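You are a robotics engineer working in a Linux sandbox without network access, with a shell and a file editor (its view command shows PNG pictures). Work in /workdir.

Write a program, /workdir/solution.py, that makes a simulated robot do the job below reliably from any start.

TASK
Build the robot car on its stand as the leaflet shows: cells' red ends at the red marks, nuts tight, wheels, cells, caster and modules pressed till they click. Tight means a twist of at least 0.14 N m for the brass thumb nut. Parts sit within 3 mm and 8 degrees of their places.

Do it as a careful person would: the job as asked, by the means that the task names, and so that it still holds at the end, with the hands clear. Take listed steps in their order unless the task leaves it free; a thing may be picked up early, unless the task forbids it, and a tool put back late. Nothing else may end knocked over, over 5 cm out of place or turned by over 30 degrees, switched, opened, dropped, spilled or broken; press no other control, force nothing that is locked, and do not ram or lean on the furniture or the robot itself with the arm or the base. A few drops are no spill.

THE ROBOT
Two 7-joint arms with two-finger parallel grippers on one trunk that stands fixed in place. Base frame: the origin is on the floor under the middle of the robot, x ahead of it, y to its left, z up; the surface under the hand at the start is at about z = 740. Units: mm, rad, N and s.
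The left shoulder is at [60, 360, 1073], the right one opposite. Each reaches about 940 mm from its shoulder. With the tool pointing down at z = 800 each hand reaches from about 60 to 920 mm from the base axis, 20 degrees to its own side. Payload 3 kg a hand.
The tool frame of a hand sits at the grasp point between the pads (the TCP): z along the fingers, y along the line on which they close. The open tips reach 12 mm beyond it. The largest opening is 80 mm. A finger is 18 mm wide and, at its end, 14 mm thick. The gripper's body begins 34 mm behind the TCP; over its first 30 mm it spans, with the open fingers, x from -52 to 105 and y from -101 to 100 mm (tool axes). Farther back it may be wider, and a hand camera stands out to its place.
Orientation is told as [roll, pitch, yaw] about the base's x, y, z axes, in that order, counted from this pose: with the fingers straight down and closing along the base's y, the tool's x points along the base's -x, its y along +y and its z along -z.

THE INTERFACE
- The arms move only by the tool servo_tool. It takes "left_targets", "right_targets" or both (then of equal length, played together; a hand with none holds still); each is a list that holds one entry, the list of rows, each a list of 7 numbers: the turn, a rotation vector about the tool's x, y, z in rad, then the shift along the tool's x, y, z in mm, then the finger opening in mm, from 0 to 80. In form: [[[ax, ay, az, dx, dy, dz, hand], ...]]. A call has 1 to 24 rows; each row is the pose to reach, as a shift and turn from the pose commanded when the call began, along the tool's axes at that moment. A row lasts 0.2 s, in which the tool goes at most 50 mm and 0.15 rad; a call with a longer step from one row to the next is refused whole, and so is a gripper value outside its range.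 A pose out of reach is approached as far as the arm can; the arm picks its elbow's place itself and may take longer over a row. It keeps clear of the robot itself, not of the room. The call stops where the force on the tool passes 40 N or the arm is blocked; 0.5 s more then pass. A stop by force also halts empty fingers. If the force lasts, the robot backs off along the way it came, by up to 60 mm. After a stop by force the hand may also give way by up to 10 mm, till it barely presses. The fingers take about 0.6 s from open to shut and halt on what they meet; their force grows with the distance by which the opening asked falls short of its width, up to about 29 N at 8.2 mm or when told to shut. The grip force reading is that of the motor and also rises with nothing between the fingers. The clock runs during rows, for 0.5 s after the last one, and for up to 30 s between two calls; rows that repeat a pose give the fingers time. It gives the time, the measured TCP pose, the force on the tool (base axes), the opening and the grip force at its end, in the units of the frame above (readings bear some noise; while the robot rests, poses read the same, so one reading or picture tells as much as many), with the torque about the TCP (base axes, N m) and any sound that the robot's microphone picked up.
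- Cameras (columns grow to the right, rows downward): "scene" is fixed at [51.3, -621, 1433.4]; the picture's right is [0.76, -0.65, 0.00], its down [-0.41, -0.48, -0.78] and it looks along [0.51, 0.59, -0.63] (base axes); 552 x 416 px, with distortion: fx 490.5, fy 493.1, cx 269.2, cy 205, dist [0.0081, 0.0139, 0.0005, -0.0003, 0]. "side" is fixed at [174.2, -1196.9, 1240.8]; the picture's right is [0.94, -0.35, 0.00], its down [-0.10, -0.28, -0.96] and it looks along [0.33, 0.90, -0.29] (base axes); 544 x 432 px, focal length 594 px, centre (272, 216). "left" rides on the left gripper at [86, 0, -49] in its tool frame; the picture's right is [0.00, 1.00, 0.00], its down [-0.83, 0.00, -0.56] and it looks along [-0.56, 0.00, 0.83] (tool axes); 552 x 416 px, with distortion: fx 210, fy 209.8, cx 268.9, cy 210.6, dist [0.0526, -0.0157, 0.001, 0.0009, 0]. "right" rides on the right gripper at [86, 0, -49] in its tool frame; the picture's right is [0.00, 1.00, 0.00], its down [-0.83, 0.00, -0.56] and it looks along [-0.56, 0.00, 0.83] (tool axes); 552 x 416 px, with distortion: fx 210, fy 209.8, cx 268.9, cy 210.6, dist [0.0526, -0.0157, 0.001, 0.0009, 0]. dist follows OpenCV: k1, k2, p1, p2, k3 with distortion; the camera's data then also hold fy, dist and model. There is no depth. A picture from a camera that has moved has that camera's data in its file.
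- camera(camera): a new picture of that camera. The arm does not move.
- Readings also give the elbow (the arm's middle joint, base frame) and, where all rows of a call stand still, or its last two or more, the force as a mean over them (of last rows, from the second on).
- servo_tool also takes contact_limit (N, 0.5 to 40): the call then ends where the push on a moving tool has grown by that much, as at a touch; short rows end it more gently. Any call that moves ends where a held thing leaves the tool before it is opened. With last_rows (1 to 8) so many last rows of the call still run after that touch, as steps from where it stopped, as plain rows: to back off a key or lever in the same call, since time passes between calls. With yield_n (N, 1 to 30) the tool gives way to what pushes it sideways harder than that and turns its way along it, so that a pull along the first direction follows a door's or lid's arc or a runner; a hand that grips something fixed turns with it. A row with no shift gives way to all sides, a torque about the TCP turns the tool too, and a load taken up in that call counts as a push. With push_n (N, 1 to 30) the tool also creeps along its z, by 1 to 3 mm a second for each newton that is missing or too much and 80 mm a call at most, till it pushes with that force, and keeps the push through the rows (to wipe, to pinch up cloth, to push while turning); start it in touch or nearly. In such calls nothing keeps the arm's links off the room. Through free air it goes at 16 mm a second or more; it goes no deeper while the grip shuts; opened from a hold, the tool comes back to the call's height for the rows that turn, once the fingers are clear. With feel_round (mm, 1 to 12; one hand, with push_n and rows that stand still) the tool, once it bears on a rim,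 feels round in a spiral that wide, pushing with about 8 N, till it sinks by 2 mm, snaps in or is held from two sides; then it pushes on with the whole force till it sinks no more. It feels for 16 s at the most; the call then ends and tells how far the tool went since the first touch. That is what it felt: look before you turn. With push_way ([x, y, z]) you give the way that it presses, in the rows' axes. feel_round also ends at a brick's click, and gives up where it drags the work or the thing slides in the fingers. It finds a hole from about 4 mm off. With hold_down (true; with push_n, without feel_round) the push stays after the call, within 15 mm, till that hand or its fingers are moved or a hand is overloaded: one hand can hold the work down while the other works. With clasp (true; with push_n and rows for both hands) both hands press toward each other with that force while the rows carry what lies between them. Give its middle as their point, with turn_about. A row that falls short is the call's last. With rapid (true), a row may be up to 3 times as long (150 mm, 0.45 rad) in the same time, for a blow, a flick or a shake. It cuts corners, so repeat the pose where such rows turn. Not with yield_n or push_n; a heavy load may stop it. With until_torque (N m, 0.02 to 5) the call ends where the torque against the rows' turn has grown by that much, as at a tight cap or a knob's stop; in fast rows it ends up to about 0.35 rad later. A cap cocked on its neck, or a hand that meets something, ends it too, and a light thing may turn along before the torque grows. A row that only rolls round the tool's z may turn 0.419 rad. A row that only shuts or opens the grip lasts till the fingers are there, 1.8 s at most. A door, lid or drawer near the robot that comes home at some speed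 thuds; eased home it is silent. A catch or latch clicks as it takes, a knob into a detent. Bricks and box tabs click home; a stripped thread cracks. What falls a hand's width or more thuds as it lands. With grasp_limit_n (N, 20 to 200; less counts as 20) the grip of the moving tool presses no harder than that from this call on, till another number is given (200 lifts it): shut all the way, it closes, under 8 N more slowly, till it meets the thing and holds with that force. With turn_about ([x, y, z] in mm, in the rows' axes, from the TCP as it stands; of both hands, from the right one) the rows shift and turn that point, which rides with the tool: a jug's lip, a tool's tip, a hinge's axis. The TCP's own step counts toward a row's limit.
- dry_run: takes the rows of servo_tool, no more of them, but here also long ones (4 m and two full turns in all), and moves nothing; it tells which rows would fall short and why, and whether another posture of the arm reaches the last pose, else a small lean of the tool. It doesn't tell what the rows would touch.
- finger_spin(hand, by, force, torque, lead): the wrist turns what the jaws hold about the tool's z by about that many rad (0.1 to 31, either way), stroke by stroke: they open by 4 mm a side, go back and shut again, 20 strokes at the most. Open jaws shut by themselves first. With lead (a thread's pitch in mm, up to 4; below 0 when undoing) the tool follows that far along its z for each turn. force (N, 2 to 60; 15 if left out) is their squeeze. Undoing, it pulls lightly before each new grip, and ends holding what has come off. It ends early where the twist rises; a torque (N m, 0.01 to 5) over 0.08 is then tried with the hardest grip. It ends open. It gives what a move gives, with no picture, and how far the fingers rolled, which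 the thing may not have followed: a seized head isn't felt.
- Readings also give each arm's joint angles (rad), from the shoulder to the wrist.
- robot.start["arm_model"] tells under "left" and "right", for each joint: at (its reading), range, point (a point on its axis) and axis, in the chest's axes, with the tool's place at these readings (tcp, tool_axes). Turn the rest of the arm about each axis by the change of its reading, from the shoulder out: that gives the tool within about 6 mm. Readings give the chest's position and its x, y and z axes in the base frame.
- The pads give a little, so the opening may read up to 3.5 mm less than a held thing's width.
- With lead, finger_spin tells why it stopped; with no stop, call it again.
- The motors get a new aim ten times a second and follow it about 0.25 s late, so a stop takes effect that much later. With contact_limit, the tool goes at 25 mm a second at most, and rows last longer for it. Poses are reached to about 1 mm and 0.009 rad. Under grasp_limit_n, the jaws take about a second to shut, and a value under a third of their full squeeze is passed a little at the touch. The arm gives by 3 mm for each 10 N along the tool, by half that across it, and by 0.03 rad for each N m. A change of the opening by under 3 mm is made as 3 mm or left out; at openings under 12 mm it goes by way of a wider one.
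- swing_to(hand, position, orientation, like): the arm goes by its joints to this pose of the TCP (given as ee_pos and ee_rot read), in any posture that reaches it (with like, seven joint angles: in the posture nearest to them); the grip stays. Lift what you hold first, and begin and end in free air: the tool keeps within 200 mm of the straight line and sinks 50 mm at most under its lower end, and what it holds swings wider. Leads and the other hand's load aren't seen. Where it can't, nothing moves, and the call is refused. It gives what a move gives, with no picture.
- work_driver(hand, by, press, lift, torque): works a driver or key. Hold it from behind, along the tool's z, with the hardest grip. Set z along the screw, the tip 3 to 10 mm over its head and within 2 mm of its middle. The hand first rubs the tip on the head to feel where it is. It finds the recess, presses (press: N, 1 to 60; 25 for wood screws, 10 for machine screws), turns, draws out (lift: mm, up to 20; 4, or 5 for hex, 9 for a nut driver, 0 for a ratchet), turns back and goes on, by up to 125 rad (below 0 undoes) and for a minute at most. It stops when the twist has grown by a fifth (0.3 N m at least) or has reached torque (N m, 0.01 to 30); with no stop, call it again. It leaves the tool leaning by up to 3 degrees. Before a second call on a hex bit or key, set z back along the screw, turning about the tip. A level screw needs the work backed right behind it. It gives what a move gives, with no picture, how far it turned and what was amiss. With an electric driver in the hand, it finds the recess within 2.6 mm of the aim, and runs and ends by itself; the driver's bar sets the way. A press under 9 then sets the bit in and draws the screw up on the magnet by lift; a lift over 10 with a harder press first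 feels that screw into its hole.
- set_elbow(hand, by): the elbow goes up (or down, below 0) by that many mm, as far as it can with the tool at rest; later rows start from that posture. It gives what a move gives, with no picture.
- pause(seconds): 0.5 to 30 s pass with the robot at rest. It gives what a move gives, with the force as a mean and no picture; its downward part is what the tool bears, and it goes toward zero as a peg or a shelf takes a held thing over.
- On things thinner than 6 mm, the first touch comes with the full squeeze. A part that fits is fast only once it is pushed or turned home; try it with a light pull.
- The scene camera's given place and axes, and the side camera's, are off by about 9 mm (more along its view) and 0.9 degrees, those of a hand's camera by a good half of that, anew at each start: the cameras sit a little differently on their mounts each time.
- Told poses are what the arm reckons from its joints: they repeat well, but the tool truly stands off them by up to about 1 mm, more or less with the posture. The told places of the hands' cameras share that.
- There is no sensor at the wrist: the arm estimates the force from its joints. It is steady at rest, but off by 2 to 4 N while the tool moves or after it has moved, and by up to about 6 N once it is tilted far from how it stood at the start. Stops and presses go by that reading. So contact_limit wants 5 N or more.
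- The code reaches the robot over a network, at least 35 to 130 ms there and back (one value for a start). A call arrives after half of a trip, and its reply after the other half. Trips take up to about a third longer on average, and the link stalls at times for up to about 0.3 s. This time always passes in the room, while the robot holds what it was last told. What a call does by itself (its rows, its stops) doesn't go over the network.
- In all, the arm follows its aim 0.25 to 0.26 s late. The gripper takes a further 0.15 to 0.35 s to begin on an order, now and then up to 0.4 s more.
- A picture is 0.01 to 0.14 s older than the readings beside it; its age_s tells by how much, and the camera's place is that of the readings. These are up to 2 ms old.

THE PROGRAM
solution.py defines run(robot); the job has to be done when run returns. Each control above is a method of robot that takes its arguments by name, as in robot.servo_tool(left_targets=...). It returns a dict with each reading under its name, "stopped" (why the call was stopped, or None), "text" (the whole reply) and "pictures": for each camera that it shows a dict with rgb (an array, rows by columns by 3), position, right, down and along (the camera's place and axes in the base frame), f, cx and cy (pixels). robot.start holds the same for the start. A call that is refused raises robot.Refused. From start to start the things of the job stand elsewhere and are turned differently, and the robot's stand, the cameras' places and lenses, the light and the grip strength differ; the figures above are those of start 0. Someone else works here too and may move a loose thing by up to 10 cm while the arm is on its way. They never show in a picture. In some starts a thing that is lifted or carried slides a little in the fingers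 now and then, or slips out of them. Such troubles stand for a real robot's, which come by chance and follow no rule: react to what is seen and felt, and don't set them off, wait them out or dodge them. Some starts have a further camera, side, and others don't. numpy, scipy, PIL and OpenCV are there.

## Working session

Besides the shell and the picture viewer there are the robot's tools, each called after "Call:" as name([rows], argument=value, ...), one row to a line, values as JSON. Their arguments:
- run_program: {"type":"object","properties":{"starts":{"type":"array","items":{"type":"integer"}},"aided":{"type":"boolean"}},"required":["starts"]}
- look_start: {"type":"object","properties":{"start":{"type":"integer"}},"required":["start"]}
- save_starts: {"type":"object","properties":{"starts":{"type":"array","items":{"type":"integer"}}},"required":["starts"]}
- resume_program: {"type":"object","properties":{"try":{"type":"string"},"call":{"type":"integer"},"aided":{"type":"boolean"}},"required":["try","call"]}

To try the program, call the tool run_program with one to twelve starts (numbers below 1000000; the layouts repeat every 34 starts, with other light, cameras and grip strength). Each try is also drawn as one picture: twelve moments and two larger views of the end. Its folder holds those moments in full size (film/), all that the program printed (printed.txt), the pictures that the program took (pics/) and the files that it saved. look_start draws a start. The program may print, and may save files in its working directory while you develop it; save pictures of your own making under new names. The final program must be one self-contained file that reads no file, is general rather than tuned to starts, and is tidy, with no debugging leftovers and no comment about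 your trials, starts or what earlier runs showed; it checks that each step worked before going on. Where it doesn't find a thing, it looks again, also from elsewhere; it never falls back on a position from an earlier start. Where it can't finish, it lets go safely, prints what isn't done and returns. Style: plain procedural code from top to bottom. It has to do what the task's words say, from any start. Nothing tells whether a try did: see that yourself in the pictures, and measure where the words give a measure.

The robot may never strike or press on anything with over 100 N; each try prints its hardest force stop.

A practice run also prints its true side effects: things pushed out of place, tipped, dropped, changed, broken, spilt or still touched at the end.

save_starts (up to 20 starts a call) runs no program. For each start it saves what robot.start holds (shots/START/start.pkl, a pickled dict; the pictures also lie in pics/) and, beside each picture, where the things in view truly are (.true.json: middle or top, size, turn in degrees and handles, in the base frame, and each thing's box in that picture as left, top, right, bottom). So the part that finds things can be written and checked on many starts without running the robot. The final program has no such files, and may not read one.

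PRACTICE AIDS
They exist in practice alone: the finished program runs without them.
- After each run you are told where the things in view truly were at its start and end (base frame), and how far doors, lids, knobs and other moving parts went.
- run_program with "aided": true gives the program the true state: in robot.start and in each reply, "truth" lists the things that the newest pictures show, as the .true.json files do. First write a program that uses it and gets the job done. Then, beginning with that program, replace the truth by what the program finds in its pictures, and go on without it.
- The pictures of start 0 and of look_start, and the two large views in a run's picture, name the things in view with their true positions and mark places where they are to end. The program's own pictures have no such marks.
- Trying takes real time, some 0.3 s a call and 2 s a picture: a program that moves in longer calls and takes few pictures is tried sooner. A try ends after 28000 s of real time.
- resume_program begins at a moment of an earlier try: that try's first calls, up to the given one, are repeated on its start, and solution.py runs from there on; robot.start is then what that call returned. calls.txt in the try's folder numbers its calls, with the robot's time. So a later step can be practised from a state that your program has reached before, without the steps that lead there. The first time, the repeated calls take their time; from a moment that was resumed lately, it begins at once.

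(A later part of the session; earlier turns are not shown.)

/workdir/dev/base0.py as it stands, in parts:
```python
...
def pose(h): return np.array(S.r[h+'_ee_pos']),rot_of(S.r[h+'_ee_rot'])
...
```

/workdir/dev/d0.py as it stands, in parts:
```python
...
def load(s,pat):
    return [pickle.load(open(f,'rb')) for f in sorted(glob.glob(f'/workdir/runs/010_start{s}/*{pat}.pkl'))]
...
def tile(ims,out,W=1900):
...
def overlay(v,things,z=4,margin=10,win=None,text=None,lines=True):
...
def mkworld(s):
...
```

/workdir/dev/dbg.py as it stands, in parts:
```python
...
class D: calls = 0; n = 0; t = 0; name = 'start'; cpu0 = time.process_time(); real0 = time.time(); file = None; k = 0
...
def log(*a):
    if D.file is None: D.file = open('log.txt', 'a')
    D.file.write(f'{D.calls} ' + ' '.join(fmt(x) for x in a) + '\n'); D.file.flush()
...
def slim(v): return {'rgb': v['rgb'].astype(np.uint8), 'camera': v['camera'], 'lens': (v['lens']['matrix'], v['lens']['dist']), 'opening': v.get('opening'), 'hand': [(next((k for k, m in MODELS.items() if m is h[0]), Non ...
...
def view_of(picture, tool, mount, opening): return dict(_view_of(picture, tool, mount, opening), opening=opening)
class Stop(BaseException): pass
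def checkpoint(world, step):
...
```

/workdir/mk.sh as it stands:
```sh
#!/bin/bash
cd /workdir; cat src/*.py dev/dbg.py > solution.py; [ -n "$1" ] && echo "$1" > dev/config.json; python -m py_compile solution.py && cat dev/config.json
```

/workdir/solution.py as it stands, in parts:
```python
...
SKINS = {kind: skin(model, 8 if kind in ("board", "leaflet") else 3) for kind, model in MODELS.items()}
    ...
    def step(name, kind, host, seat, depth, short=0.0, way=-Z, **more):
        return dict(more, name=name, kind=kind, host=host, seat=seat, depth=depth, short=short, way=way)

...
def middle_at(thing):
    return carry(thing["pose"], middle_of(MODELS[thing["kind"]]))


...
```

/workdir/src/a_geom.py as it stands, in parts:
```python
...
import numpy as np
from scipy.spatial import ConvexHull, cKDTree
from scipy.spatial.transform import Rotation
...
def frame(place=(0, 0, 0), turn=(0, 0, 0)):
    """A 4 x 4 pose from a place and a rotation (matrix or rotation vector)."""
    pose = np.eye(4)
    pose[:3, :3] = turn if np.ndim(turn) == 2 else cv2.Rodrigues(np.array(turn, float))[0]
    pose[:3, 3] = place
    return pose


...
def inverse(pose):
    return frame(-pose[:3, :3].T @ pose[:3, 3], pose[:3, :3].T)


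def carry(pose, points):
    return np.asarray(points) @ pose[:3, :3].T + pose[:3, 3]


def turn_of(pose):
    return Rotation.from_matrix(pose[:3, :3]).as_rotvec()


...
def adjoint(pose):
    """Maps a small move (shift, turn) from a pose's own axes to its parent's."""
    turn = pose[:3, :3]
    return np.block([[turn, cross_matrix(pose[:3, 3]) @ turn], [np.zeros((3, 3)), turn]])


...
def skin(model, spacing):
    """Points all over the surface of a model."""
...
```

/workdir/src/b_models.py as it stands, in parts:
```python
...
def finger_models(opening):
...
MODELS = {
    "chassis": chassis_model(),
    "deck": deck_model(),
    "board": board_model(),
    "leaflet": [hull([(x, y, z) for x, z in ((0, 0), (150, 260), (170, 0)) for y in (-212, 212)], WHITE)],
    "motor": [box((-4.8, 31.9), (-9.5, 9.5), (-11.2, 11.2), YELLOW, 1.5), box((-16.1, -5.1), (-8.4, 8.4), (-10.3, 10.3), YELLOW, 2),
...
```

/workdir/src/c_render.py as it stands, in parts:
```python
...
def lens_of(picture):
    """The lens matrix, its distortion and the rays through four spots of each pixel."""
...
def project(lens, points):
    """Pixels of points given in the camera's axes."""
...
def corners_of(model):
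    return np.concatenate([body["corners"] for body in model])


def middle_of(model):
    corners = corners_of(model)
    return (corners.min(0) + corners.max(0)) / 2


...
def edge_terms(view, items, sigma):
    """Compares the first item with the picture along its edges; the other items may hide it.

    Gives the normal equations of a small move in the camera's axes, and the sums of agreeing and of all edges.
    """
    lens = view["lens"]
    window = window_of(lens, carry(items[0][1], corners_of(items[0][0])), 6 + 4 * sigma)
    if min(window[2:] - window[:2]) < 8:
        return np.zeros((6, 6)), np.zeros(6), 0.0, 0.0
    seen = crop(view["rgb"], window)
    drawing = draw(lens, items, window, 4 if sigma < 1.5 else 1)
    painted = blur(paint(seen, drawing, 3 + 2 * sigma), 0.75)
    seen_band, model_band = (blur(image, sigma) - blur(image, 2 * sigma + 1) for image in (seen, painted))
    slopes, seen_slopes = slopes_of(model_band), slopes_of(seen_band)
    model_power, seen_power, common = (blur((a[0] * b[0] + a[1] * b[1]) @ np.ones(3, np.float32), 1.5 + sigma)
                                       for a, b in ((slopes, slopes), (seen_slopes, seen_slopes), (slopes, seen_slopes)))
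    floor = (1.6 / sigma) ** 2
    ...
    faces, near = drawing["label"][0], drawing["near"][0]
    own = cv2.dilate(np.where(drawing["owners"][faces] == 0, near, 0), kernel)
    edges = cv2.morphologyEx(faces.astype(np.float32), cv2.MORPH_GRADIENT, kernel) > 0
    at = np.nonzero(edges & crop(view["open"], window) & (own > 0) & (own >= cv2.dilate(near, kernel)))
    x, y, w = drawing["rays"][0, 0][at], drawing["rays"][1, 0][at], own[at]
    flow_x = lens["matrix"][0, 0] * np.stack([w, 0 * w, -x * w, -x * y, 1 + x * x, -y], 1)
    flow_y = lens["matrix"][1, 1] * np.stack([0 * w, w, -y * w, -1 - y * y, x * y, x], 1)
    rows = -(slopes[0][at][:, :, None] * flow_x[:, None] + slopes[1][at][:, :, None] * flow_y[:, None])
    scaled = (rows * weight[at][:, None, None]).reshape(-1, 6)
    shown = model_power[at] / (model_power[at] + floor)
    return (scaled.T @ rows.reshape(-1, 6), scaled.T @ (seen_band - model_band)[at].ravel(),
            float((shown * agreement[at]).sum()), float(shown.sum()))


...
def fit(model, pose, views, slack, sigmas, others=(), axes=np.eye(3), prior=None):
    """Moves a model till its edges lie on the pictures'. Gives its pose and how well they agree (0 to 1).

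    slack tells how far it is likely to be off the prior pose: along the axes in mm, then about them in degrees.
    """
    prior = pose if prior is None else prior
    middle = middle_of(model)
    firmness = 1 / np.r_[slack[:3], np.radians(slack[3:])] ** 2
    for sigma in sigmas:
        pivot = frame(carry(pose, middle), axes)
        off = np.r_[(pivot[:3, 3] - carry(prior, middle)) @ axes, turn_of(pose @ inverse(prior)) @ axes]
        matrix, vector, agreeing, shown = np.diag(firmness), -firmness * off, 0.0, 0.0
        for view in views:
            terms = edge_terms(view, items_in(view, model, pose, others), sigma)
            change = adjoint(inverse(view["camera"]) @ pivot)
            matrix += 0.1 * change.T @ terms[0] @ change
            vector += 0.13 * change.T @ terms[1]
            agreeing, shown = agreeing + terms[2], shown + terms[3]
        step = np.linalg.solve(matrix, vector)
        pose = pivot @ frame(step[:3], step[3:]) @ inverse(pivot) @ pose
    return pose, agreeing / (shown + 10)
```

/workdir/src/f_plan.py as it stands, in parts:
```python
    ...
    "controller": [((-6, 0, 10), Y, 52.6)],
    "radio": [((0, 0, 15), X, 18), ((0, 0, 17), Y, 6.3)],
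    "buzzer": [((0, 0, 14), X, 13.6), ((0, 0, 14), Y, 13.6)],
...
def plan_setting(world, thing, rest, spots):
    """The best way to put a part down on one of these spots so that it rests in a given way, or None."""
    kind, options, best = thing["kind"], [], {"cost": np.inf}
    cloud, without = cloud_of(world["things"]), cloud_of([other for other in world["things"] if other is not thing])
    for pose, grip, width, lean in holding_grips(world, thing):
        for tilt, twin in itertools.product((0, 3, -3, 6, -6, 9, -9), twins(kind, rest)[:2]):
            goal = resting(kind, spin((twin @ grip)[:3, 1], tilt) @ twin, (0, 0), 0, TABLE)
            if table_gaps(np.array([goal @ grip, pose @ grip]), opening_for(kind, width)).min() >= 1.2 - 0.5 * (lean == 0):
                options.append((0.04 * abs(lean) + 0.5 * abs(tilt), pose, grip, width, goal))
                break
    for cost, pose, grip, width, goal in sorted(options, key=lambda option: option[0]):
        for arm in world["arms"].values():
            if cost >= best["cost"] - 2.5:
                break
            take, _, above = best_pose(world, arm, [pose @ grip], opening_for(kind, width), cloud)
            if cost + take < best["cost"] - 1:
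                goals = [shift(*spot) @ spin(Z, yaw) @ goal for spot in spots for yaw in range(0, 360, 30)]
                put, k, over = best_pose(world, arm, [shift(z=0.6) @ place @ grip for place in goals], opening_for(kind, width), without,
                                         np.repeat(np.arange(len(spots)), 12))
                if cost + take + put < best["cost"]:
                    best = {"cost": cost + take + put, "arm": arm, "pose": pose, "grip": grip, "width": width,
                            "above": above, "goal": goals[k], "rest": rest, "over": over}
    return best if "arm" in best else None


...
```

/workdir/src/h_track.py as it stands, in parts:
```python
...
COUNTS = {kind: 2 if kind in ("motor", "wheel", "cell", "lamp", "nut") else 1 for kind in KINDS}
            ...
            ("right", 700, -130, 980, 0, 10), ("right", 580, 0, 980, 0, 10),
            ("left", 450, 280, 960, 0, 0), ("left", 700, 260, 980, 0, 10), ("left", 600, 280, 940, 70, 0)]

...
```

```bash
cd /workdir/runs/011_start6 && cat log.txt | cut -c1-220; sed -n '60,64p' texts.txt | cut -c1-900
```

```text
28 === caster t=36 cpu=20 real=60
28 PLAN fit left lean 0>0 w 17.9 cost 4 (709.1 234.7 764.4) (588.0 -20.8 766.2)
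35 found 0.86 [-0.5 0.8 1.2 | 0.4 0.2 -3.1]
37 hover 0.86 [-0.1 0.1 -0.0 | 0.8 0.2 -2.1]
37 show 1
39 down None [-0.1 -0.9 -0.3 | -0.3 -0.1 0.4] (-2.1 -0.7 -2.7)
40 shut 16.80 17.90 [-0.0 -0.8 -0.3 | -0.3 -0.1 0.4] (-2.2 -0.6 -2.6)
49 host 0.74 [0.4 0.8 0.7 | -0.0 -0.2 0.1]
49 load 0.74 [-0.3 -0.3 -0.2 | -0.7 -0.9 -3.3]
51 host 0.71 [-0.1 0.1 0.1 | -0.1 -0.0 0.0]
51 load 0.73 [0.0 -0.4 -0.4 | -0.9 -1.1 -5.4]
52 show 2
52 show 3
52 aim [-0.2 -0.2 0.5 | 0.4 -0.2 0.4] (0.4 0.7 -2.6)
53 in None (0.4 -0.1 1.5) (-0.6 -0.2 -0.3)
54   press 4 None (0.9 -0.5 1.3) (-1.4 0.2 3.9) 16.80
55   press 8 None (0.9 -0.6 1.5) (-1.8 0.8 7.7) 16.80
56   press 12 None (1.1 -0.7 1.4) (-3.3 2.1 11.6) 16.80
57 SOUND heard: snap
57   press 16 None (1.3 -0.7 0.3) (-5.6 2.9 16.9) 16.80
58   press 20 None (1.4 -0.8 0.3) (-4.3 2.3 18.3) 16.80
59   press 25 None (1.5 -1.0 0.0) (-6.9 4.4 24.1) 16.80
60   press 30 None (1.5 -1.8 -0.6) (-9.9 6.4 30.7) 16.80
68 check False 0.80 [0.6 -0.2 -0.1 | 0.3 -0.4 -3.1]
68 show 4
68 === left cell t=114 cpu=26 real=134
68 PLAN fit left lean -0>0 w 17.8 cost 6 (632.1 234.8 754.8) (680.9 -7.2 776.4)
75 found 0.63 [-0.4 2.2 1.3 | -0.5 2.2 1.2]
77 hover 0.65 [-0.1 -0.0 0.3 | -1.0 0.2 -0.0]
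77 show 5
79 down None [0.0 -0.4 -0.4 | 0.2 0.3 0.2] (0.2 0.4 -2.8)
80 shut 16.80 17.80 [0.1 -0.4 -0.4 | 0.2 -0.2 0.2] (-1.0 0.6 -2.4)
88 host 0.78 [0.8 -0.4 -0.4 | -0.1 0.1 0.1]
88 load 0.68 [-0.8 -0.6 0.4 | -0.7 0.0 0.5]
90 host 0.78 [-0.0 -0.0 -0.2 | 0.1 0.1 -0.1]
90 load 0.67 [-0.5 -0.7 0.3 | -1.5 0.2 0.7]
91 show 6
91 show 7
91 aim [-0.7 -0.1 -1.1 | 0.1 -0.0 -0.0] (-1.7 -1.7 -2.8)
92 in stopped in row 6 (left hand): the force on the tool changed by as much as was asked; the commanded pose now lies on the row's line, as far along as the tool got (0.5 -0.0 9.6) (-1.2 -0.8 -1.8)
97 show 8
98 touch stopped in row 13 (left hand): the force on the tool changed by as much as was asked; the commanded pose now lies on the row's line, as far along as the tool got (0.2 -0.1 5.5) (0.1 -1.3 -2.9)
99 SOUND heard: snap
99   press 4 None (0.8 -0.1 1.3) (0.2 -0.6 2.6) 0.00
100   press 8 None (1.3 -0.5 0.0) (-2.0 0.9 8.0) 0.00
101   press 12 None (1.7 -0.9 -0.1) (-3.4 1.8 11.9) 0.00
102   press 16 None (1.8 -1.0 -0.2) (-4.7 2.9 17.0) 0.00
103   press 20 None (1.6 -1.2 -0.3) (-6.3 3.9 20.6) 0.00
104   press 25 None (1.7 -1.3 -0.3) (-8.2 5.1 24.6) 0.00
105   press 30 None (1.7 -1.4 -0.4) (-10.4 6.5 29.9) 0.00
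112 check False 0.79 [1.3 -0.1 0.4 | -11.7 -0.2 1.1]
112 show 9
112 === right cell t=178 cpu=31 real=200
112 PLAN fit left lean -0>15 w 17.8 cost 8 (416.9 242.0 748.9) (681.4 -32.3 776.2)
119 found 0.60 [-0.0 0.2 -0.1 | -0.5 0.6 0.3]
121 hover 0.64 [-0.0 0.1 0.4 | -0.8 0.0 0.2]
121 show 10
123 down None [-0.4 -0.4 -0.1 | -0.1 -0.0 0.1] (0.2 -0.2 -2.7)
124 shut 16.80 17.80 [-0.4 -0.5 0.1 | -0.1 -0.0 0.1] (0.1 -0.2 -2.8)
132 host 0.76 [0.2 -0.2 0.1 | 0.2 -0.1 -0.2]
132 load 0.78 [-0.9 -0.5 0.2 | -1.9 -0.9 0.1]
134 host 0.76 [-0.1 0.0 -0.1 | 0.1 0.2 0.1]
134 load 0.73 [-0.4 -0.6 -0.1 | -2.4 -0.6 0.1]
135 show 11
135 show 12
135 aim [-0.0 0.1 0.4 | -0.3 -0.3 0.1] (0.2 -0.3 -2.2)
136 in None (0.0 -0.0 10.5) (0.2 -1.0 -1.9)
141 show 13
142 touch stopped in row 13 (left hand): the force on the tool changed by as much as was asked; the commanded pose now lies on the row's line, as far along as the tool got (0.6 -0.9 5.4) (-1.1 -2.0 -1.6)
143   press 4 None (0.2 -0.5 4.0) (-1.8 -0.9 3.0) 0.00
144 SOUND heard: snap
144   press 8 None (0.5 -0.9 -0.5) (-4.1 1.0 8.9) 0.00
145   press 12 None (0.9 -1.3 -0.6) (-5.3 1.8 12.8) 0.00
146   press 16 None (1.3 -1.4 -0.5) (-5.8 0.7 17.3) 0.00
147   press 20 None (1.5 -1.5 -0.6) (-7.7 1.8 20.8) 0.00
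148   press 25 None (1.6 -1.7 -0.6) (-9.5 2.9 24.6) 0.00
149   press 30 None (1.6 -1.9 -0.7) (-12.7 5.0 31.6) 0.00
156 check False 0.69 [1.5 -0.3 -0.1 | 10.5 -0.5 0.9]
156 show 14
156 === left motor t=243 cpu=37 real=275
156 PLAN fit left lean 0>-0 w 19 cost 7 (522.0 334.9 751.2) (686.9 19.9 777.9)
163 found 0.65 [0.4 -0.2 -1.9 | 1.0 -1.9 0.3]
165 hover 0.54 [0.1 0.0 -0.3 | 0.5 -0.5 0.0]
165 show 15
167 down None [-0.2 -0.0 0.4 | 0.0 0.0 -0.1] (0.1 0.0 -1.6)
168 shut 0.00 19 [-0.2 -0.0 0.4 | 0.1 0.0 0.3] (-0.3 0.1 -1.2)
170 setback the fingers did not take it as planned
170 PLAN fit left lean 3>-0 w 19 cost 8 (522.5 334.6 749.0) (686.9 19.9 777.9)
177 setback it is not where it was
180 PLAN fit left lean -7>0 w 19 cost 12 (455.8 314.8 754.5) (686.9 19.9 777.9)
186 setback it lies otherwise than thought
186 PLAN fit left lean 0>-0 w 19 cost 9 (439.7 318.6 751.2) (686.9 19.9 777.9)
192 found 0.63 [0.4 0.4 -1.7 | 0.6 -1.7 0.4]
194 hover 0.64 [0.1 -0.1 -0.3 | -0.7 -0.6 0.2]
194 show 16
196 down None [-0.1 0.7 0.7 | -0.2 0.2 0.2] (0.5 -1.3 -2.2)
197 shut 18.50 19 [-0.0 0.8 0.7 | -0.2 0.2 0.2] (0.6 -1.2 -2.2)
205 host 0.79 [0.1 -0.1 -0.3 | 0.0 0.1 -0.1]
205 load 0.54 [-0.5 -0.3 0.1 | -0.2 0.6 -0.1]
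207 host 0.78 [0.1 -0.0 0.0 | 0.0 -0.0 0.0]
207 load 0.53 [-0.6 -0.5 0.1 | -0.5 0.5 0.1]
208 show 17
208 show 18
208 aim [-0.1 0.5 -0.5 | 0.2 0.0 0.3] (-0.2 -0.5 -3.8)
209 in None (0.2 0.0 3.8) (-0.6 -0.5 -2.9)
214 show 19
215 touch None (0.0 -0.5 -0.0) (0.6 0.2 -0.8)
216   press 4 None (0.5 -0.9 -0.3) (-1.1 1.1 4.3) 0.00
217   press 8 None (0.5 -0.9 -0.3) (-1.3 1.3 7.6) 0.00
218   press 12 None (0.9 -1.2 -0.4) (-3.7 2.6 13.1) 0.00
219   press 16 None (1.4 -1.3 -0.3) (-4.2 3.1 16.1) 0.00
220   press 20 None (1.8 -1.4 -0.3) (-4.9 2.0 19.1) 0.00
221   press 25 None (2.1 -1.6 -0.4) (-6.1 2.6 25.5) 0.00
222   press 30 None (2.1 -1.7 -0.4) (-7.9 3.4 29.4) 0.00
229 check False 0.69 [-0.0 0.3 -1.3 | -0.8 -3.0 0.4]
229 show 20
229 === right motor t=347 cpu=51 real=381
229 PLAN fit left lean 0>-0 w 19 cost 7 (613.4 -163.7 751.2) (687.8 -58.0 777.6)
236 found 0.66 [1.0 -0.7 2.6 | -0.5 3.5 -0.7]
238 hover 0.65 [-0.0 0.0 0.0 | -0.4 -0.4 0.1]
238 show 21
240 down None [0.6 -0.1 0.6 | -0.1 0.3 -0.2] (1.3 -1.3 -1.9)
241 shut 18.50 19 [0.6 -0.2 -0.7 | -0.1 0.2 -0.2] (1.1 -0.8 -1.2)
249 host 0.73 [0.3 -0.4 0.3 | -0.1 0.0 -0.0]
249 load 0.53 [-1.1 -0.4 1.2 | -0.9 0.8 0.1]
251 host 0.73 [-0.1 0.0 -0.3 | 0.1 -0.1 0.1]
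251 load 0.47 [-2.7 -0.4 2.1 | -0.7 1.5 -0.1]
252 show 22
252 show 23
252 aim [0.1 0.4 -0.8 | -0.3 -0.1 0.3] (0.1 -0.3 -3.4)
253 in stopped in row 6 (left hand): the force on the tool changed by as much as was asked; the commanded pose now lies on the row's line, as far along as the tool got (-0.4 0.0 14.4) (0.5 0.0 -0.2)
258 show 24
259 touch stopped in row 10 (left hand): the force on the tool changed by as much as was asked; the commanded pose now lies on the row's line, as far along as the tool got (0.4 -0.1 11.3) (0.3 0.2 -1.2)
260   press 4 None (0.5 -0.2 11.2) (-0.4 0.9 4.5) 0.00
261   press 8 None (0.6 -0.3 11.2) (-1.0 1.4 6.8) 0.00
262   press 12 None (1.1 -0.7 11.2) (-3.2 2.8 13.4) 0.00
263   press 16 None (1.3 -0.9 11.2) (-2.0 2.4 16.1) 0.00
264   press 20 None (1.7 -1.4 10.9) (-3.6 3.4 19.3) 0.00
265   press 25 None (1.9 -1.6 10.9) (-6.7 3.7 24.4) 0.00
266   press 30 None (1.9 -1.8 10.9) (-6.1 3.7 28.8) 0.00
273 check False 0.50 [-0.5 0.6 -1.0 | -1.0 0.9 -0.5]
273 show 25
273 === left wheel t=410 cpu=59 real=446
273 END t=410 cpu=59 real=446
60 servo_tool real=2.7 pics=[] {'push_n': 30, 'push_way': [-0.0029999955000020247, 0.008999838001069196, 0.9999550004589977]} "t: 103.8\nleft_ee_pos: [590.1, -21.6, 782.5]\nleft_ee_rot: [-0.009, 0.003, -0.869]\nleft_force: [-9.9, 6.4, 30.7]\nleft_mean force: [-9.35, 6.07, 29.45]\nleft_moment: [-0.03, -0.13, 0.14]\nleft_finger_gap: 16.8\nleft_gripper_force: 34.7\nleft_joint angles: [0.581, 0.74, 0.044, 1.772, -0.037, 0.637, -0.227]\nleft_elbow: [286.9, 207.2, 1250.9]\nright_ee_pos: [329.1, -330.2, 1080.6]\nright_ee_rot: [-0.005, 0.002, 0.003]\nright_force: [-1.5, -1.6, -0.9]\nright_mean force: [-1.39, -1.59, -0.85]\nright_moment: [0.03, -0.39, -0.11]\nright_finger_gap: 80.1\nright_gripper_force: 0.0\nright_joint angles: [0.08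, -0.942, 0.028, 2.822, 0.019, 1.264, 0.087]\nright_elbow: [-146.8, -373.9, 1326.0]\nleft joints allow a turn about the tool's z of: [3.84, -2.793]\nchest position: [
61 servo_tool real=2.0 pics=[] {} "t: 106.1\nleft_ee_pos: [590.0, -21.6, 782.6]\nleft_ee_rot: [-0.007, 0.003, -0.869]\nleft_force: [0.2, -0.3, -2.6]\nleft_mean force: [0.07, -0.29, -2.33]\nleft_moment: [-0.07, 0.05, -0.03]\nleft_finger_gap: 22.0\nleft_gripper_force: 0.1\nleft_joint angles: [0.581, 0.737, 0.044, 1.775, -0.038, 0.635, -0.225]\nleft_elbow: [287.1, 207.0, 1252.0]\nright_ee_pos: [329.9, -330.3, 1080.2]\nright_ee_rot: [-0.005, 0.002, 0.003]\nright_force: [-1.2, -1.2, -1.0]\nright_mean force: [-1.13, -1.33, -0.88]\nright_moment: [-0.05, -0.39, -0.28]\nright_finger_gap: 80.1\nright_gripper_force: 0.1\nright_joint angles: [0.08, -0.942, 0.028, 2.822, 0.019, 1.264, 0.087]\nright_elbow: [-146.8, -373.9, 1326.0]\nleft joints allow a turn about the tool's z of: [3.84, -2.793]\nchest position: [-0.0, -0.0, 1073.1]\nchest axes: [[1.0, 0.0, 0.0], [0.0, 1.0, 0.0], [0.0, 0.0, 1.0]]"
62 servo_tool real=1.4 pics=[] {} "t: 108.0\nleft_ee_pos: [588.6, -19.7, 790.5]\nleft_ee_rot: [-0.011, 0.012, -0.869]\nleft_force: [-0.6, 0.0, -2.5]\nleft_moment: [0.1, -0.01, -0.33]\nleft_finger_gap: 22.0\nleft_gripper_force: 0.1\nleft_joint angles: [0.578, 0.717, 0.047, 1.784, -0.038, 0.656, -0.227]\nleft_elbow: [283.9, 210.0, 1256.9]\nright_ee_pos: [329.9, -330.3, 1080.2]\nright_ee_rot: [-0.005, 0.002, 0.003]\nright_force: [-1.2, -1.3, -0.7]\nright_moment: [-0.03, -0.41, -0.28]\nright_finger_gap: 80.1\nright_gripper_force: 0.0\nright_joint angles: [0.08, -0.942, 0.028, 2.822, 0.019, 1.264, 0.087]\nright_elbow: [-146.8, -373.9, 1326.0]\nleft joints allow a turn about the tool's z of: [3.84, -2.793]\nchest position: [-0.0, -0.0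, 1073.1]\nchest axes: [[1.0, 0.0, 0.0], [0.0, 1.0, 0.0], [0.0, 0.0, 1.0]]"
63 servo_tool real=1.3 pics=[] {} "t: 109.1\nleft_ee_pos: [588.9, -19.7, 825.7]\nleft_ee_rot: [-0.011, 0.011, -0.869]\nleft_force: [0.1, 0.0, -2.4]\nleft_moment: [0.06, -0.12, -0.17]\nleft_finger_gap: 22.0\nleft_gripper_force: 0.1\nleft_joint angles: [0.572, 0.648, 0.052, 1.798, -0.037, 0.71, -0.227]\nleft_elbow: [272.8, 217.1, 1274.9]\nright_ee_pos: [329.9, -330.3, 1080.2]\nright_ee_rot: [-0.004, 0.002, 0.003]\nright_force: [-0.5, -1.0, -1.2]\nright_moment: [-0.08, -0.42, -0.28]\nright_finger_gap: 80.1\nright_gripper_force: 0.1\nright_joint angles: [0.08, -0.942, 0.028, 2.822, 0.019, 1.264, 0.087]\nright_elbow: [-146.8, -373.9, 1326.0]\nleft joints allow a turn about the tool's z of: [3.84, -2.793]\nchest position: [-0.0, -0.0, 1073.1]\nchest axes: [[1.0, 0.0, 0.0], [0.0, 1.0, 0.0], [0.0, 0.0, 1.0]]"
64 servo_tool real=1.1 pics=[] {} "t: 111.1\nleft_ee_pos: [588.7, -19.9, 825.7]\nleft_ee_rot: [-0.011, 0.012, -0.869]\nleft_force: [0.0, 0.1, -2.7]\nleft_mean force: [0.06, 0.06, -2.67]\nleft_moment: [0.05, -0.13, -0.17]\nleft_finger_gap: 80.1\nleft_gripper_force: 0.0\nleft_joint angles: [0.572, 0.648, 0.052, 1.798, -0.037, 0.71, -0.227]\nleft_elbow: [272.8, 217.1, 1274.9]\nright_ee_pos: [329.9, -330.3, 1080.2]\nright_ee_rot: [-0.005, 0.002, 0.003]\nright_force: [-0.7, -1.0, -1.3]\nright_mean force: [-0.66, -1.0, -1.19]\nright_moment: [-0.08, -0.44, -0.28]\nright_finger_gap: 80.1\nright_gripper_force: 0.2\nright_joint angles: [0.08, -0.942, 0.028, 2.822, 0.019, 1.264, 0.087]\nright_elbow: [-146.8, -373.9, 1326.0]\nleft joints allow a turn about the tool's z of: [3.84, -2.793]\nchest position: [-0.0, -0.0, 1073.1]\nchest axes: [[1.0, 0.0, 0.0], [0.0, 1.0, 0.0], [0.0, 0.0, 1.0]]"
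```

```bash
cd /workdir/dev && cat > sv.py <<'EOF'
# sv.py folder n[:views] ... [-z zoom] [-m margin] [-raw]
from d0 import *
def unslim(v):
    M,dist=v['lens'];lens=lens_of({'f':M[0,0],'fy':M[1,1],'cx':M[0,2],'cy':M[1,2],'dist':dist,'rgb':v['rgb']})
    hand=[(MODELS[k] if k else finger_models(round(v['opening'],1)),p) for k,p in v['hand']]
    free=np.ones(v['rgb'].shape[:2],bool);free[int(project(lens,carry(v['hand'][0][1],(18,0,-37)))[0,1]):]=False
    return {'lens':lens,'rgb':v['rgb'].astype(np.float32),'camera':v['camera'],'hand':hand,'open':free,'opening':v['opening']}
def shown(folder,n):
    d=pickle.load(open(f'/workdir/runs/{folder}/show{int(n):03d}.pk','rb'))
    return [unslim(v) for v in d['views']],d['items'],d['name']
if __name__=='__main__':
    a=sys.argv[2:];z=3;m=14;raw=False;ims=[]
    if '-z' in a: i=a.index('-z');z=int(a[i+1]);del a[i:i+2]
    if '-m' in a: i=a.index('-m');m=int(a[i+1]);del a[i:i+2]
    if '-raw' in a: a.remove('-raw');raw=True
    for x in a:
        folder=sys.argv[1]
        if '/' in x: folder,x=x.split('/')
        n,_,sel=x.partition(':');vs,items,name=shown(folder,n)
        for k,v in enumerate(vs):
            if sel and str(k) not in sel: continue
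            ims.append(overlay(v,[(MODELS[kk],p) for kk,p in items],z,m,text=f'{n}:{k} {name}',lines=not raw))
    tile(ims,'s',1500)
EOF
python sv.py 011_start6 15 21 23 24 25 -z 3
```

```text
(no output)
```

View /workdir/v/s.png

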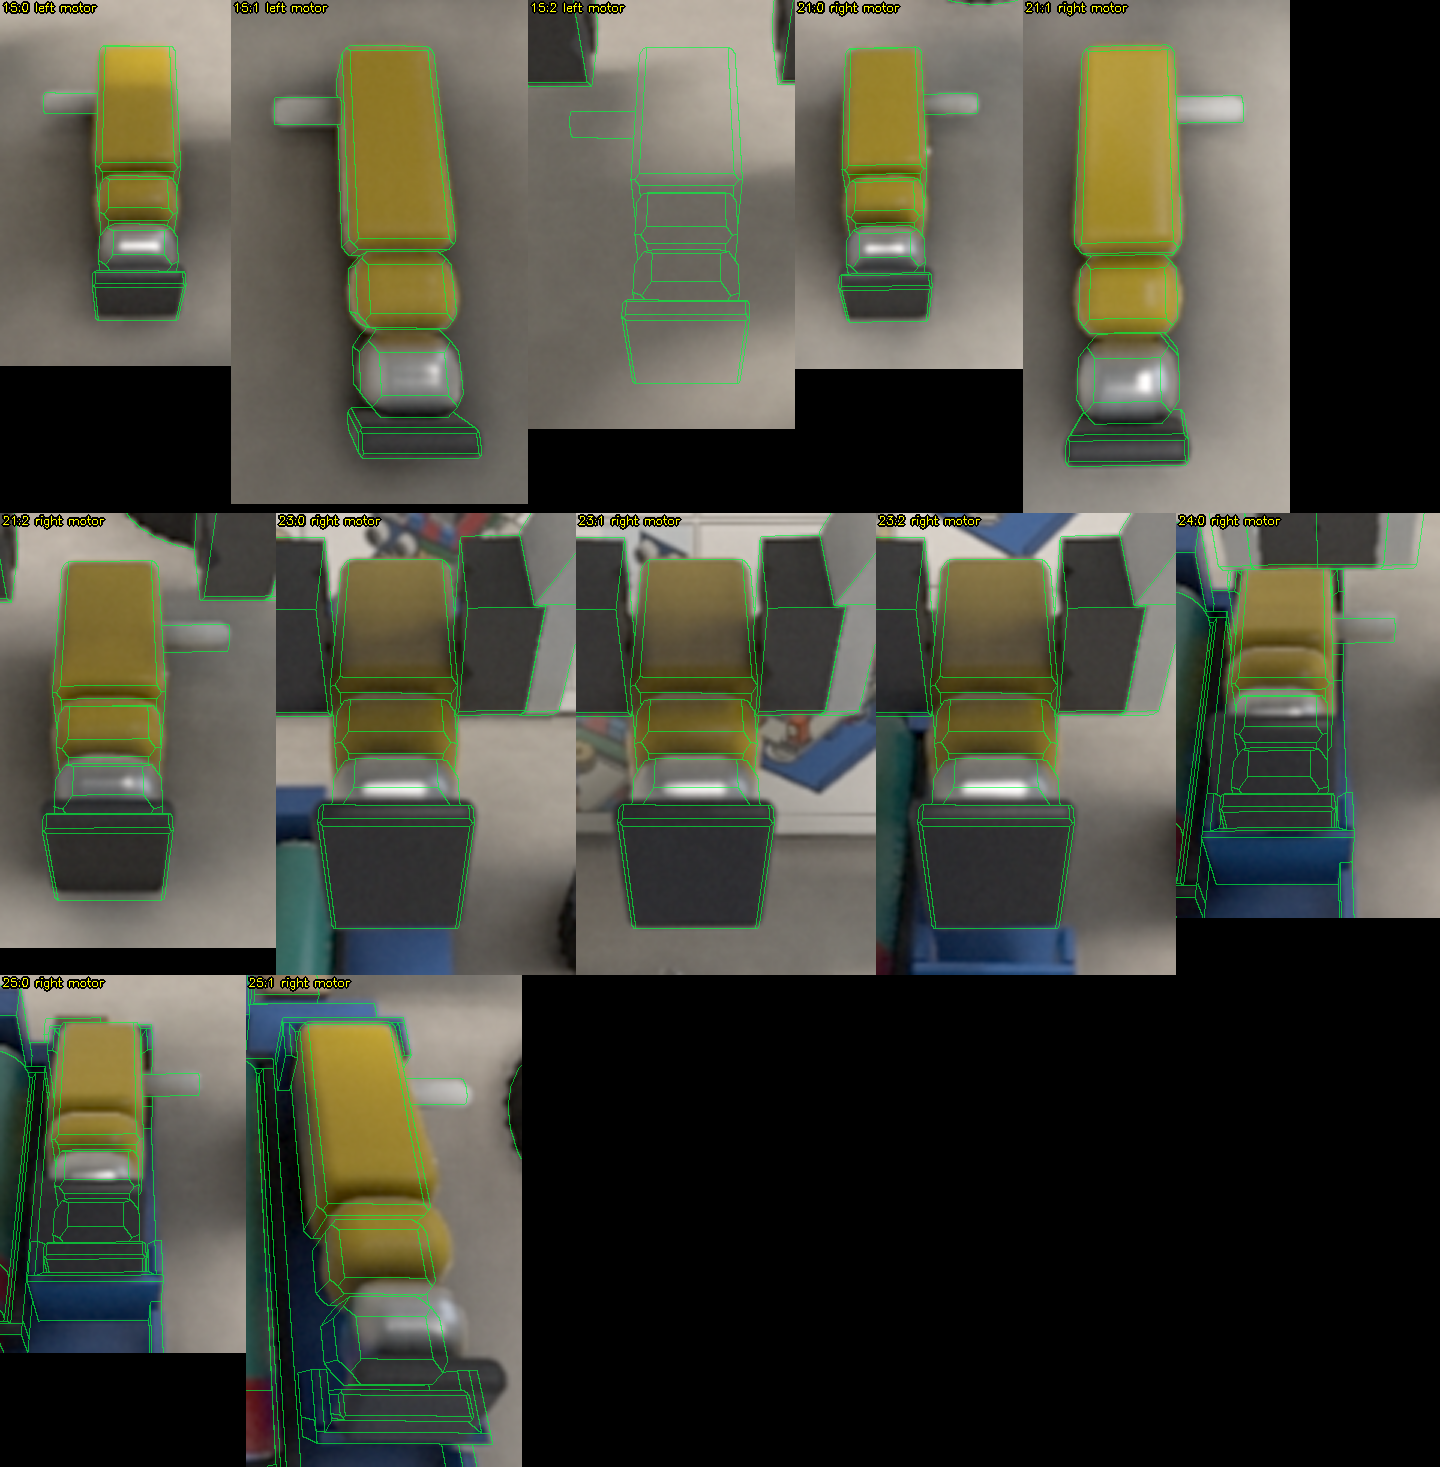

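```bash
cd /workdir
python - <<'EOF'
p='/workdir/src/c_render.py';s=open(p).read()
s=s.replace('''    Gives the normal equations of a small move in the camera's axes, and the sums of agreeing and of all edges.
''','''    Gives the normal equations of a small move in the camera's axes and of the model's growth along its own,
    and the sums of agreeing and of all edges.
''')
s=s.replace("return np.zeros((6, 6)), np.zeros(6), 0.0, 0.0","return np.zeros((9, 9)), np.zeros(9), 0.0, 0.0")
s=s.replace('''    scaled = (rows * weight[at][:, None, None]).reshape(-1, 6)
''','''    model, pose = items[0]
    outward = (carry(inverse(pose), np.stack([x / w, y / w, 1 / w], 1)) - middle_of(model)) * 2 / np.ptp(corners_of(model), axis=0)
    rows = np.concatenate([rows, rows[..., :3] @ pose[:3, :3] * outward[:, None]], 2)
    scaled = (rows * weight[at][:, None, None]).reshape(-1, 9)
''').replace("rows.reshape(-1, 6)","rows.reshape(-1, 9)")
s=s.replace('''    firmness = 1 / np.r_[slack[:3], np.radians(slack[3:])] ** 2
''','''    firmness = 1 / np.r_[slack[:3], np.radians(slack[3:]), [0.25] * 3] ** 2
''').replace("turn_of(pose @ inverse(prior)) @ axes]","turn_of(pose @ inverse(prior)) @ axes, 0, 0, 0]")
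s=s.replace('''            change = adjoint(inverse(view["camera"]) @ pivot)
''','''            change = block_diag(adjoint(inverse(view["camera"]) @ pivot), np.eye(3))
''').replace("frame(step[:3], step[3:])","frame(step[:3], step[3:6])")
open(p,'w').write(s)
p='/workdir/src/a_geom.py';s=open(p).read()
s=s.replace("from scipy.spatial import","from scipy.linalg import block_diag\nfrom scipy.spatial import")
open(p,'w').write(s)
p='/workdir/src/f_plan.py';s=open(p).read()
s=s.replace('(0, 3, -3, 6, -6, 9, -9)','(0, 3, -3, 6, -6, 9, -9, 12, -12)').replace('"radio": [((0, 0, 15), X, 18)','"radio": [((0, 0, 18), X, 18)')
open(p,'w').write(s)
EOF
cd dev; cat > t18.py <<'EOF'
from sv import *
for f,n in [('011_start6',k) for k in (1,5,10,16,21)]:
    vs,items,name=shown(f,n);k,T=items[0];T0=T.copy()
    T,a=fit(MODELS[k],T,vs,(2,2,3,.7,.7,4),(1.5,1.2,1,1,1,1),[(MODELS[x],p) for x,p in items[1:]])
    print(name,a,carry(T,middle_of(MODELS[k])),carry(T0,middle_of(MODELS[k])),np.degrees(turn_of(T@inverse(T0))))
EOF
python t18.py
cat > t19.py <<'EOF'
from d0 import *
# top views of layouts with a marked thing
ims=[]
for a in sys.argv[1:]:
    s,kind=a.split(':');w=mkworld(int(s));img=np.full((380,480,3),230,np.uint8)
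    def px(P): P=np.atleast_2d(P);c=w['car']['pose'][:3,3];return np.c_[240-(P[:,1]-c[1])*.4,150-(P[:,0]-c[0])*.4].astype(int)
    for t in [w['board']]+w['things'][:-1]:
        for b in MODELS[t['kind']]:
            col=tuple(int(min(255,c*190)) for c in b['colour'][::-1]);cv2.fillConvexPoly(img,cv2.convexHull(px(carry(t['pose'],skin([b],6)))),col)
        if t['kind'] in kind.split(','): cv2.circle(img,tuple(map(int,px(middle_at(t))[0])),14,(0,0,255),1);print(s,t['kind'],middle_at(t),'leaflet frame',carry(inverse(w['leaflet']),middle_at(t))[:2],'zaxis',t['pose'][:3,2])
    cv2.polylines(img,[cv2.convexHull(px(carry(w['leaflet'],SKINS['leaflet'])))],True,(0,0,0))
    for sg in(1,-1): cv2.circle(img,tuple(map(int,px(np.array([60,360*sg,0]))[0])),int(800*.4),(150,150,150),1)
    cv2.putText(img,a,(5,15),0,.5,(0,0,0));ims.append(img[:300])
tile(ims,'a',1500)
EOF
python t19.py 0:lamp,sonar 2:controller 4:caster 6:radio,buzzer 8:caster,cell,radio,buzzer 10:caster,buzzer 1:caster,nut,buzzer 3:nut 5:deck,driver 7:nut,buzzer 9:cell,nut,radio 11:radio,buzzer
```

```text
caster 0.8466305758808701 [708.8  233.65 764.32] [708.77 233.63 764.51] [-0.23  0.1  -5.67]
left cell 0.572923005751027 [629.8  234.94 754.97] [629.91 235.   756.46] [-1.16 -0.45  0.3 ]
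right cell 0.6239372596075795 [416.93 242.59 749.52] [417.04 242.51 749.17] [-0.51  0.54 -0.03]
left motor 0.6437748652367423 [442.73 325.11 748.92] [442.72 325.21 749.14] [-0.54  0.07  0.08]
right motor 0.6224306024316746 [ 617.57 -168.56  749.96] [ 617.8  -168.52  748.65] [-0.38  1.18  0.03]
0 sonar [ 675.69 -101.58  747.05] leaflet frame [-160.26  -81.75] zaxis [0.01 1.   0.  ]
0 lamp [477.16 -16.75 745.95] leaflet frame [-358.79    3.08] zaxis [0.95 0.32 0.  ]
0 lamp [ 871.84 -322.76  745.95] leaflet frame [  35.89 -302.93] zaxis [-0.22  0.97  0.  ]
2 controller [781.05 -63.64 747.15] leaflet frame [-53.83   5.8 ] zaxis [ 0. -0.  1.]
4 caster [629.69 296.08 750.69] leaflet frame [-183.04  292.97] zaxis [-0.95  0.1  -0.29]
6 radio [ 928.64 -308.44  743.88] leaflet frame [ 119.06 -284.26] zaxis [ 0.5   0.86 -0.12]
6 buzzer [ 873.98 -316.43  746.9 ] leaflet frame [  64.54 -293.21] zaxis [-0.99  0.16 -0.  ]
8 cell [578.61 265.26 754.83] leaflet frame [-304.75  285.26] zaxis [ 0.01 -0.09  1.  ]
8 cell [627.06 369.86 748.75] leaflet frame [-256.3   389.86] zaxis [0.01 0.16 0.99]
8 radio [ 920.38 -342.33  743.88] leaflet frame [  37.02 -322.32] zaxis [ 0.52  0.84 -0.12]
8 buzzer [840.29 -13.09 746.9 ] leaflet frame [-43.07   6.92] zaxis [ 0.13 -0.99 -0.  ]
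8 caster [645.5  268.62 760.17] leaflet frame [-237.86  288.62] zaxis [-0.95 -0.29 -0.14]
10 buzzer [775.17 -99.58 746.9 ] leaflet frame [-50.11 -66.53] zaxis [ 0.43 -0.9  -0.  ]
10 caster [738.73 295.76 759.88] leaflet frame [-86.56 328.8 ] zaxis [0.88 0.48 0.  ]
1 nut [ 826.05 -121.71  747.03] leaflet frame [ -57.99 -201.09] zaxis [-0. -0.  1.]
1 nut [814.77  25.87 747.03] leaflet frame [-69.26 -53.51] zaxis [-0. -0.  1.]
1 buzzer [848.5  -64.81 746.9 ] leaflet frame [ -35.53 -144.19] zaxis [-0.99 -0.12 -0.  ]
1 caster [762.01 371.56 762.65] leaflet frame [-122.02  292.17] zaxis [-0.03 -0.98 -0.18]
3 nut [777.59  37.22 747.03] leaflet frame [-58.57   6.08] zaxis [-0.  0.  1.]
3 nut [801.79 -38.52 743.82] leaflet frame [-34.37 -69.65] zaxis [0.   0.02 1.  ]
5 deck [679.42  96.07 762.5 ] leaflet frame [-155.63  166.08] zaxis [-0. -0.  1.]
5 driver [791.35 -83.72 752.65] leaflet frame [-43.69 -13.71] zaxis [-0.  0.  1.]
7 nut [ 798.89 -181.32  747.03] leaflet frame [ -35.75 -210.01] zaxis [-0. -0.  1.]
7 nut [772.73 -12.4  743.69] leaflet frame [-61.91 -41.09] zaxis [0.   0.01 1.  ]
7 buzzer [741.12 -57.81 746.9 ] leaflet frame [-93.53 -86.5 ] zaxis [-0.49 -0.87 -0.  ]
9 cell [692.29 346.28 754.84] leaflet frame [-189.44  235.63] zaxis [ 0.04 -0.06  1.  ]
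9 cell [549.12 433.77 748.85] leaflet frame [-332.61  323.12] zaxis [ 0.15 -0.21  0.97]
9 radio [ 907.38 -176.85  743.88] leaflet frame [  25.65 -287.5 ] zaxis [ 0.16 -0.98 -0.12]
9 nut [817.12  -7.84 747.03] leaflet frame [ -64.61 -118.49] zaxis [-0.  0.  1.]
9 nut [834.15 -55.95 747.03] leaflet frame [ -47.58 -166.61] zaxis [-0.  0.  1.]
11 radio [ 895.26 -493.44  741.15] leaflet frame [  79.78 -456.89] zaxis [-0.09 -0.99 -0.1 ]
11 buzzer [789.07 -30.83 746.9 ] leaflet frame [-34.47   3.8 ] zaxis [ 0.49  0.87 -0.  ]
```

View /workdir/v/a.png

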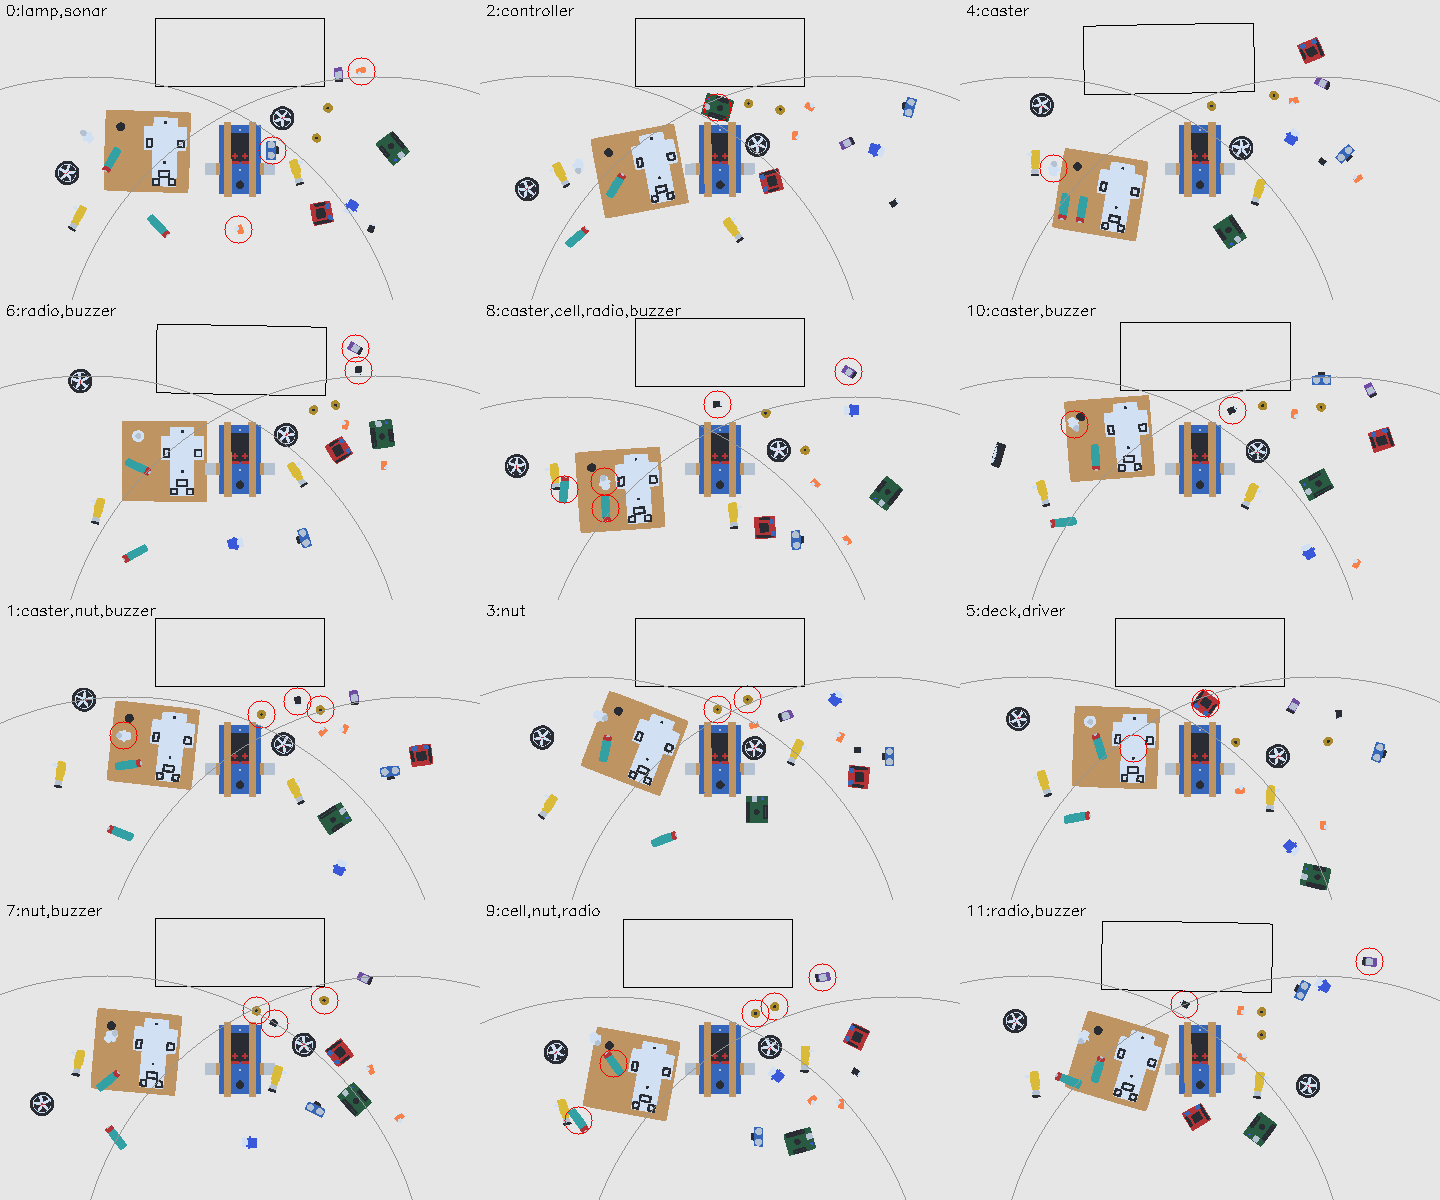

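```bash
cd /workdir && python - <<'EOF'
p='/workdir/dev/dbg.py';s=open(p).read()
s=s.replace("class Stop(","""_take_stock = take_stock
def take_stock(world, views):
    D.n += 1; pickle.dump({'views': [slim(v) for v in views], 'items': [], 'name': 'stock'}, open(f'show{D.n:03d}.pk', 'wb'))
    _take_stock(world, views); log('stock', D.n, {k: c - sum(t['kind'] == k for t in world['things']) for k, c in COUNTS.items() if c != sum(t['kind'] == k for t in world['things'])})
class Stop(""")
open(p,'w').write(s)
p='/workdir/src/h_track.py';s=open(p).read()
s=s.replace('("left", 600, 280, 940, 70, 0)]','("left", 640, 250, 960, 70, 10), ("left", 500, 250, 960, 90, 10)]')
open(p,'w').write(s)
EOF
./mk.sh '{"until":"caster"}'
```

```text
{"until":"caster"}
```

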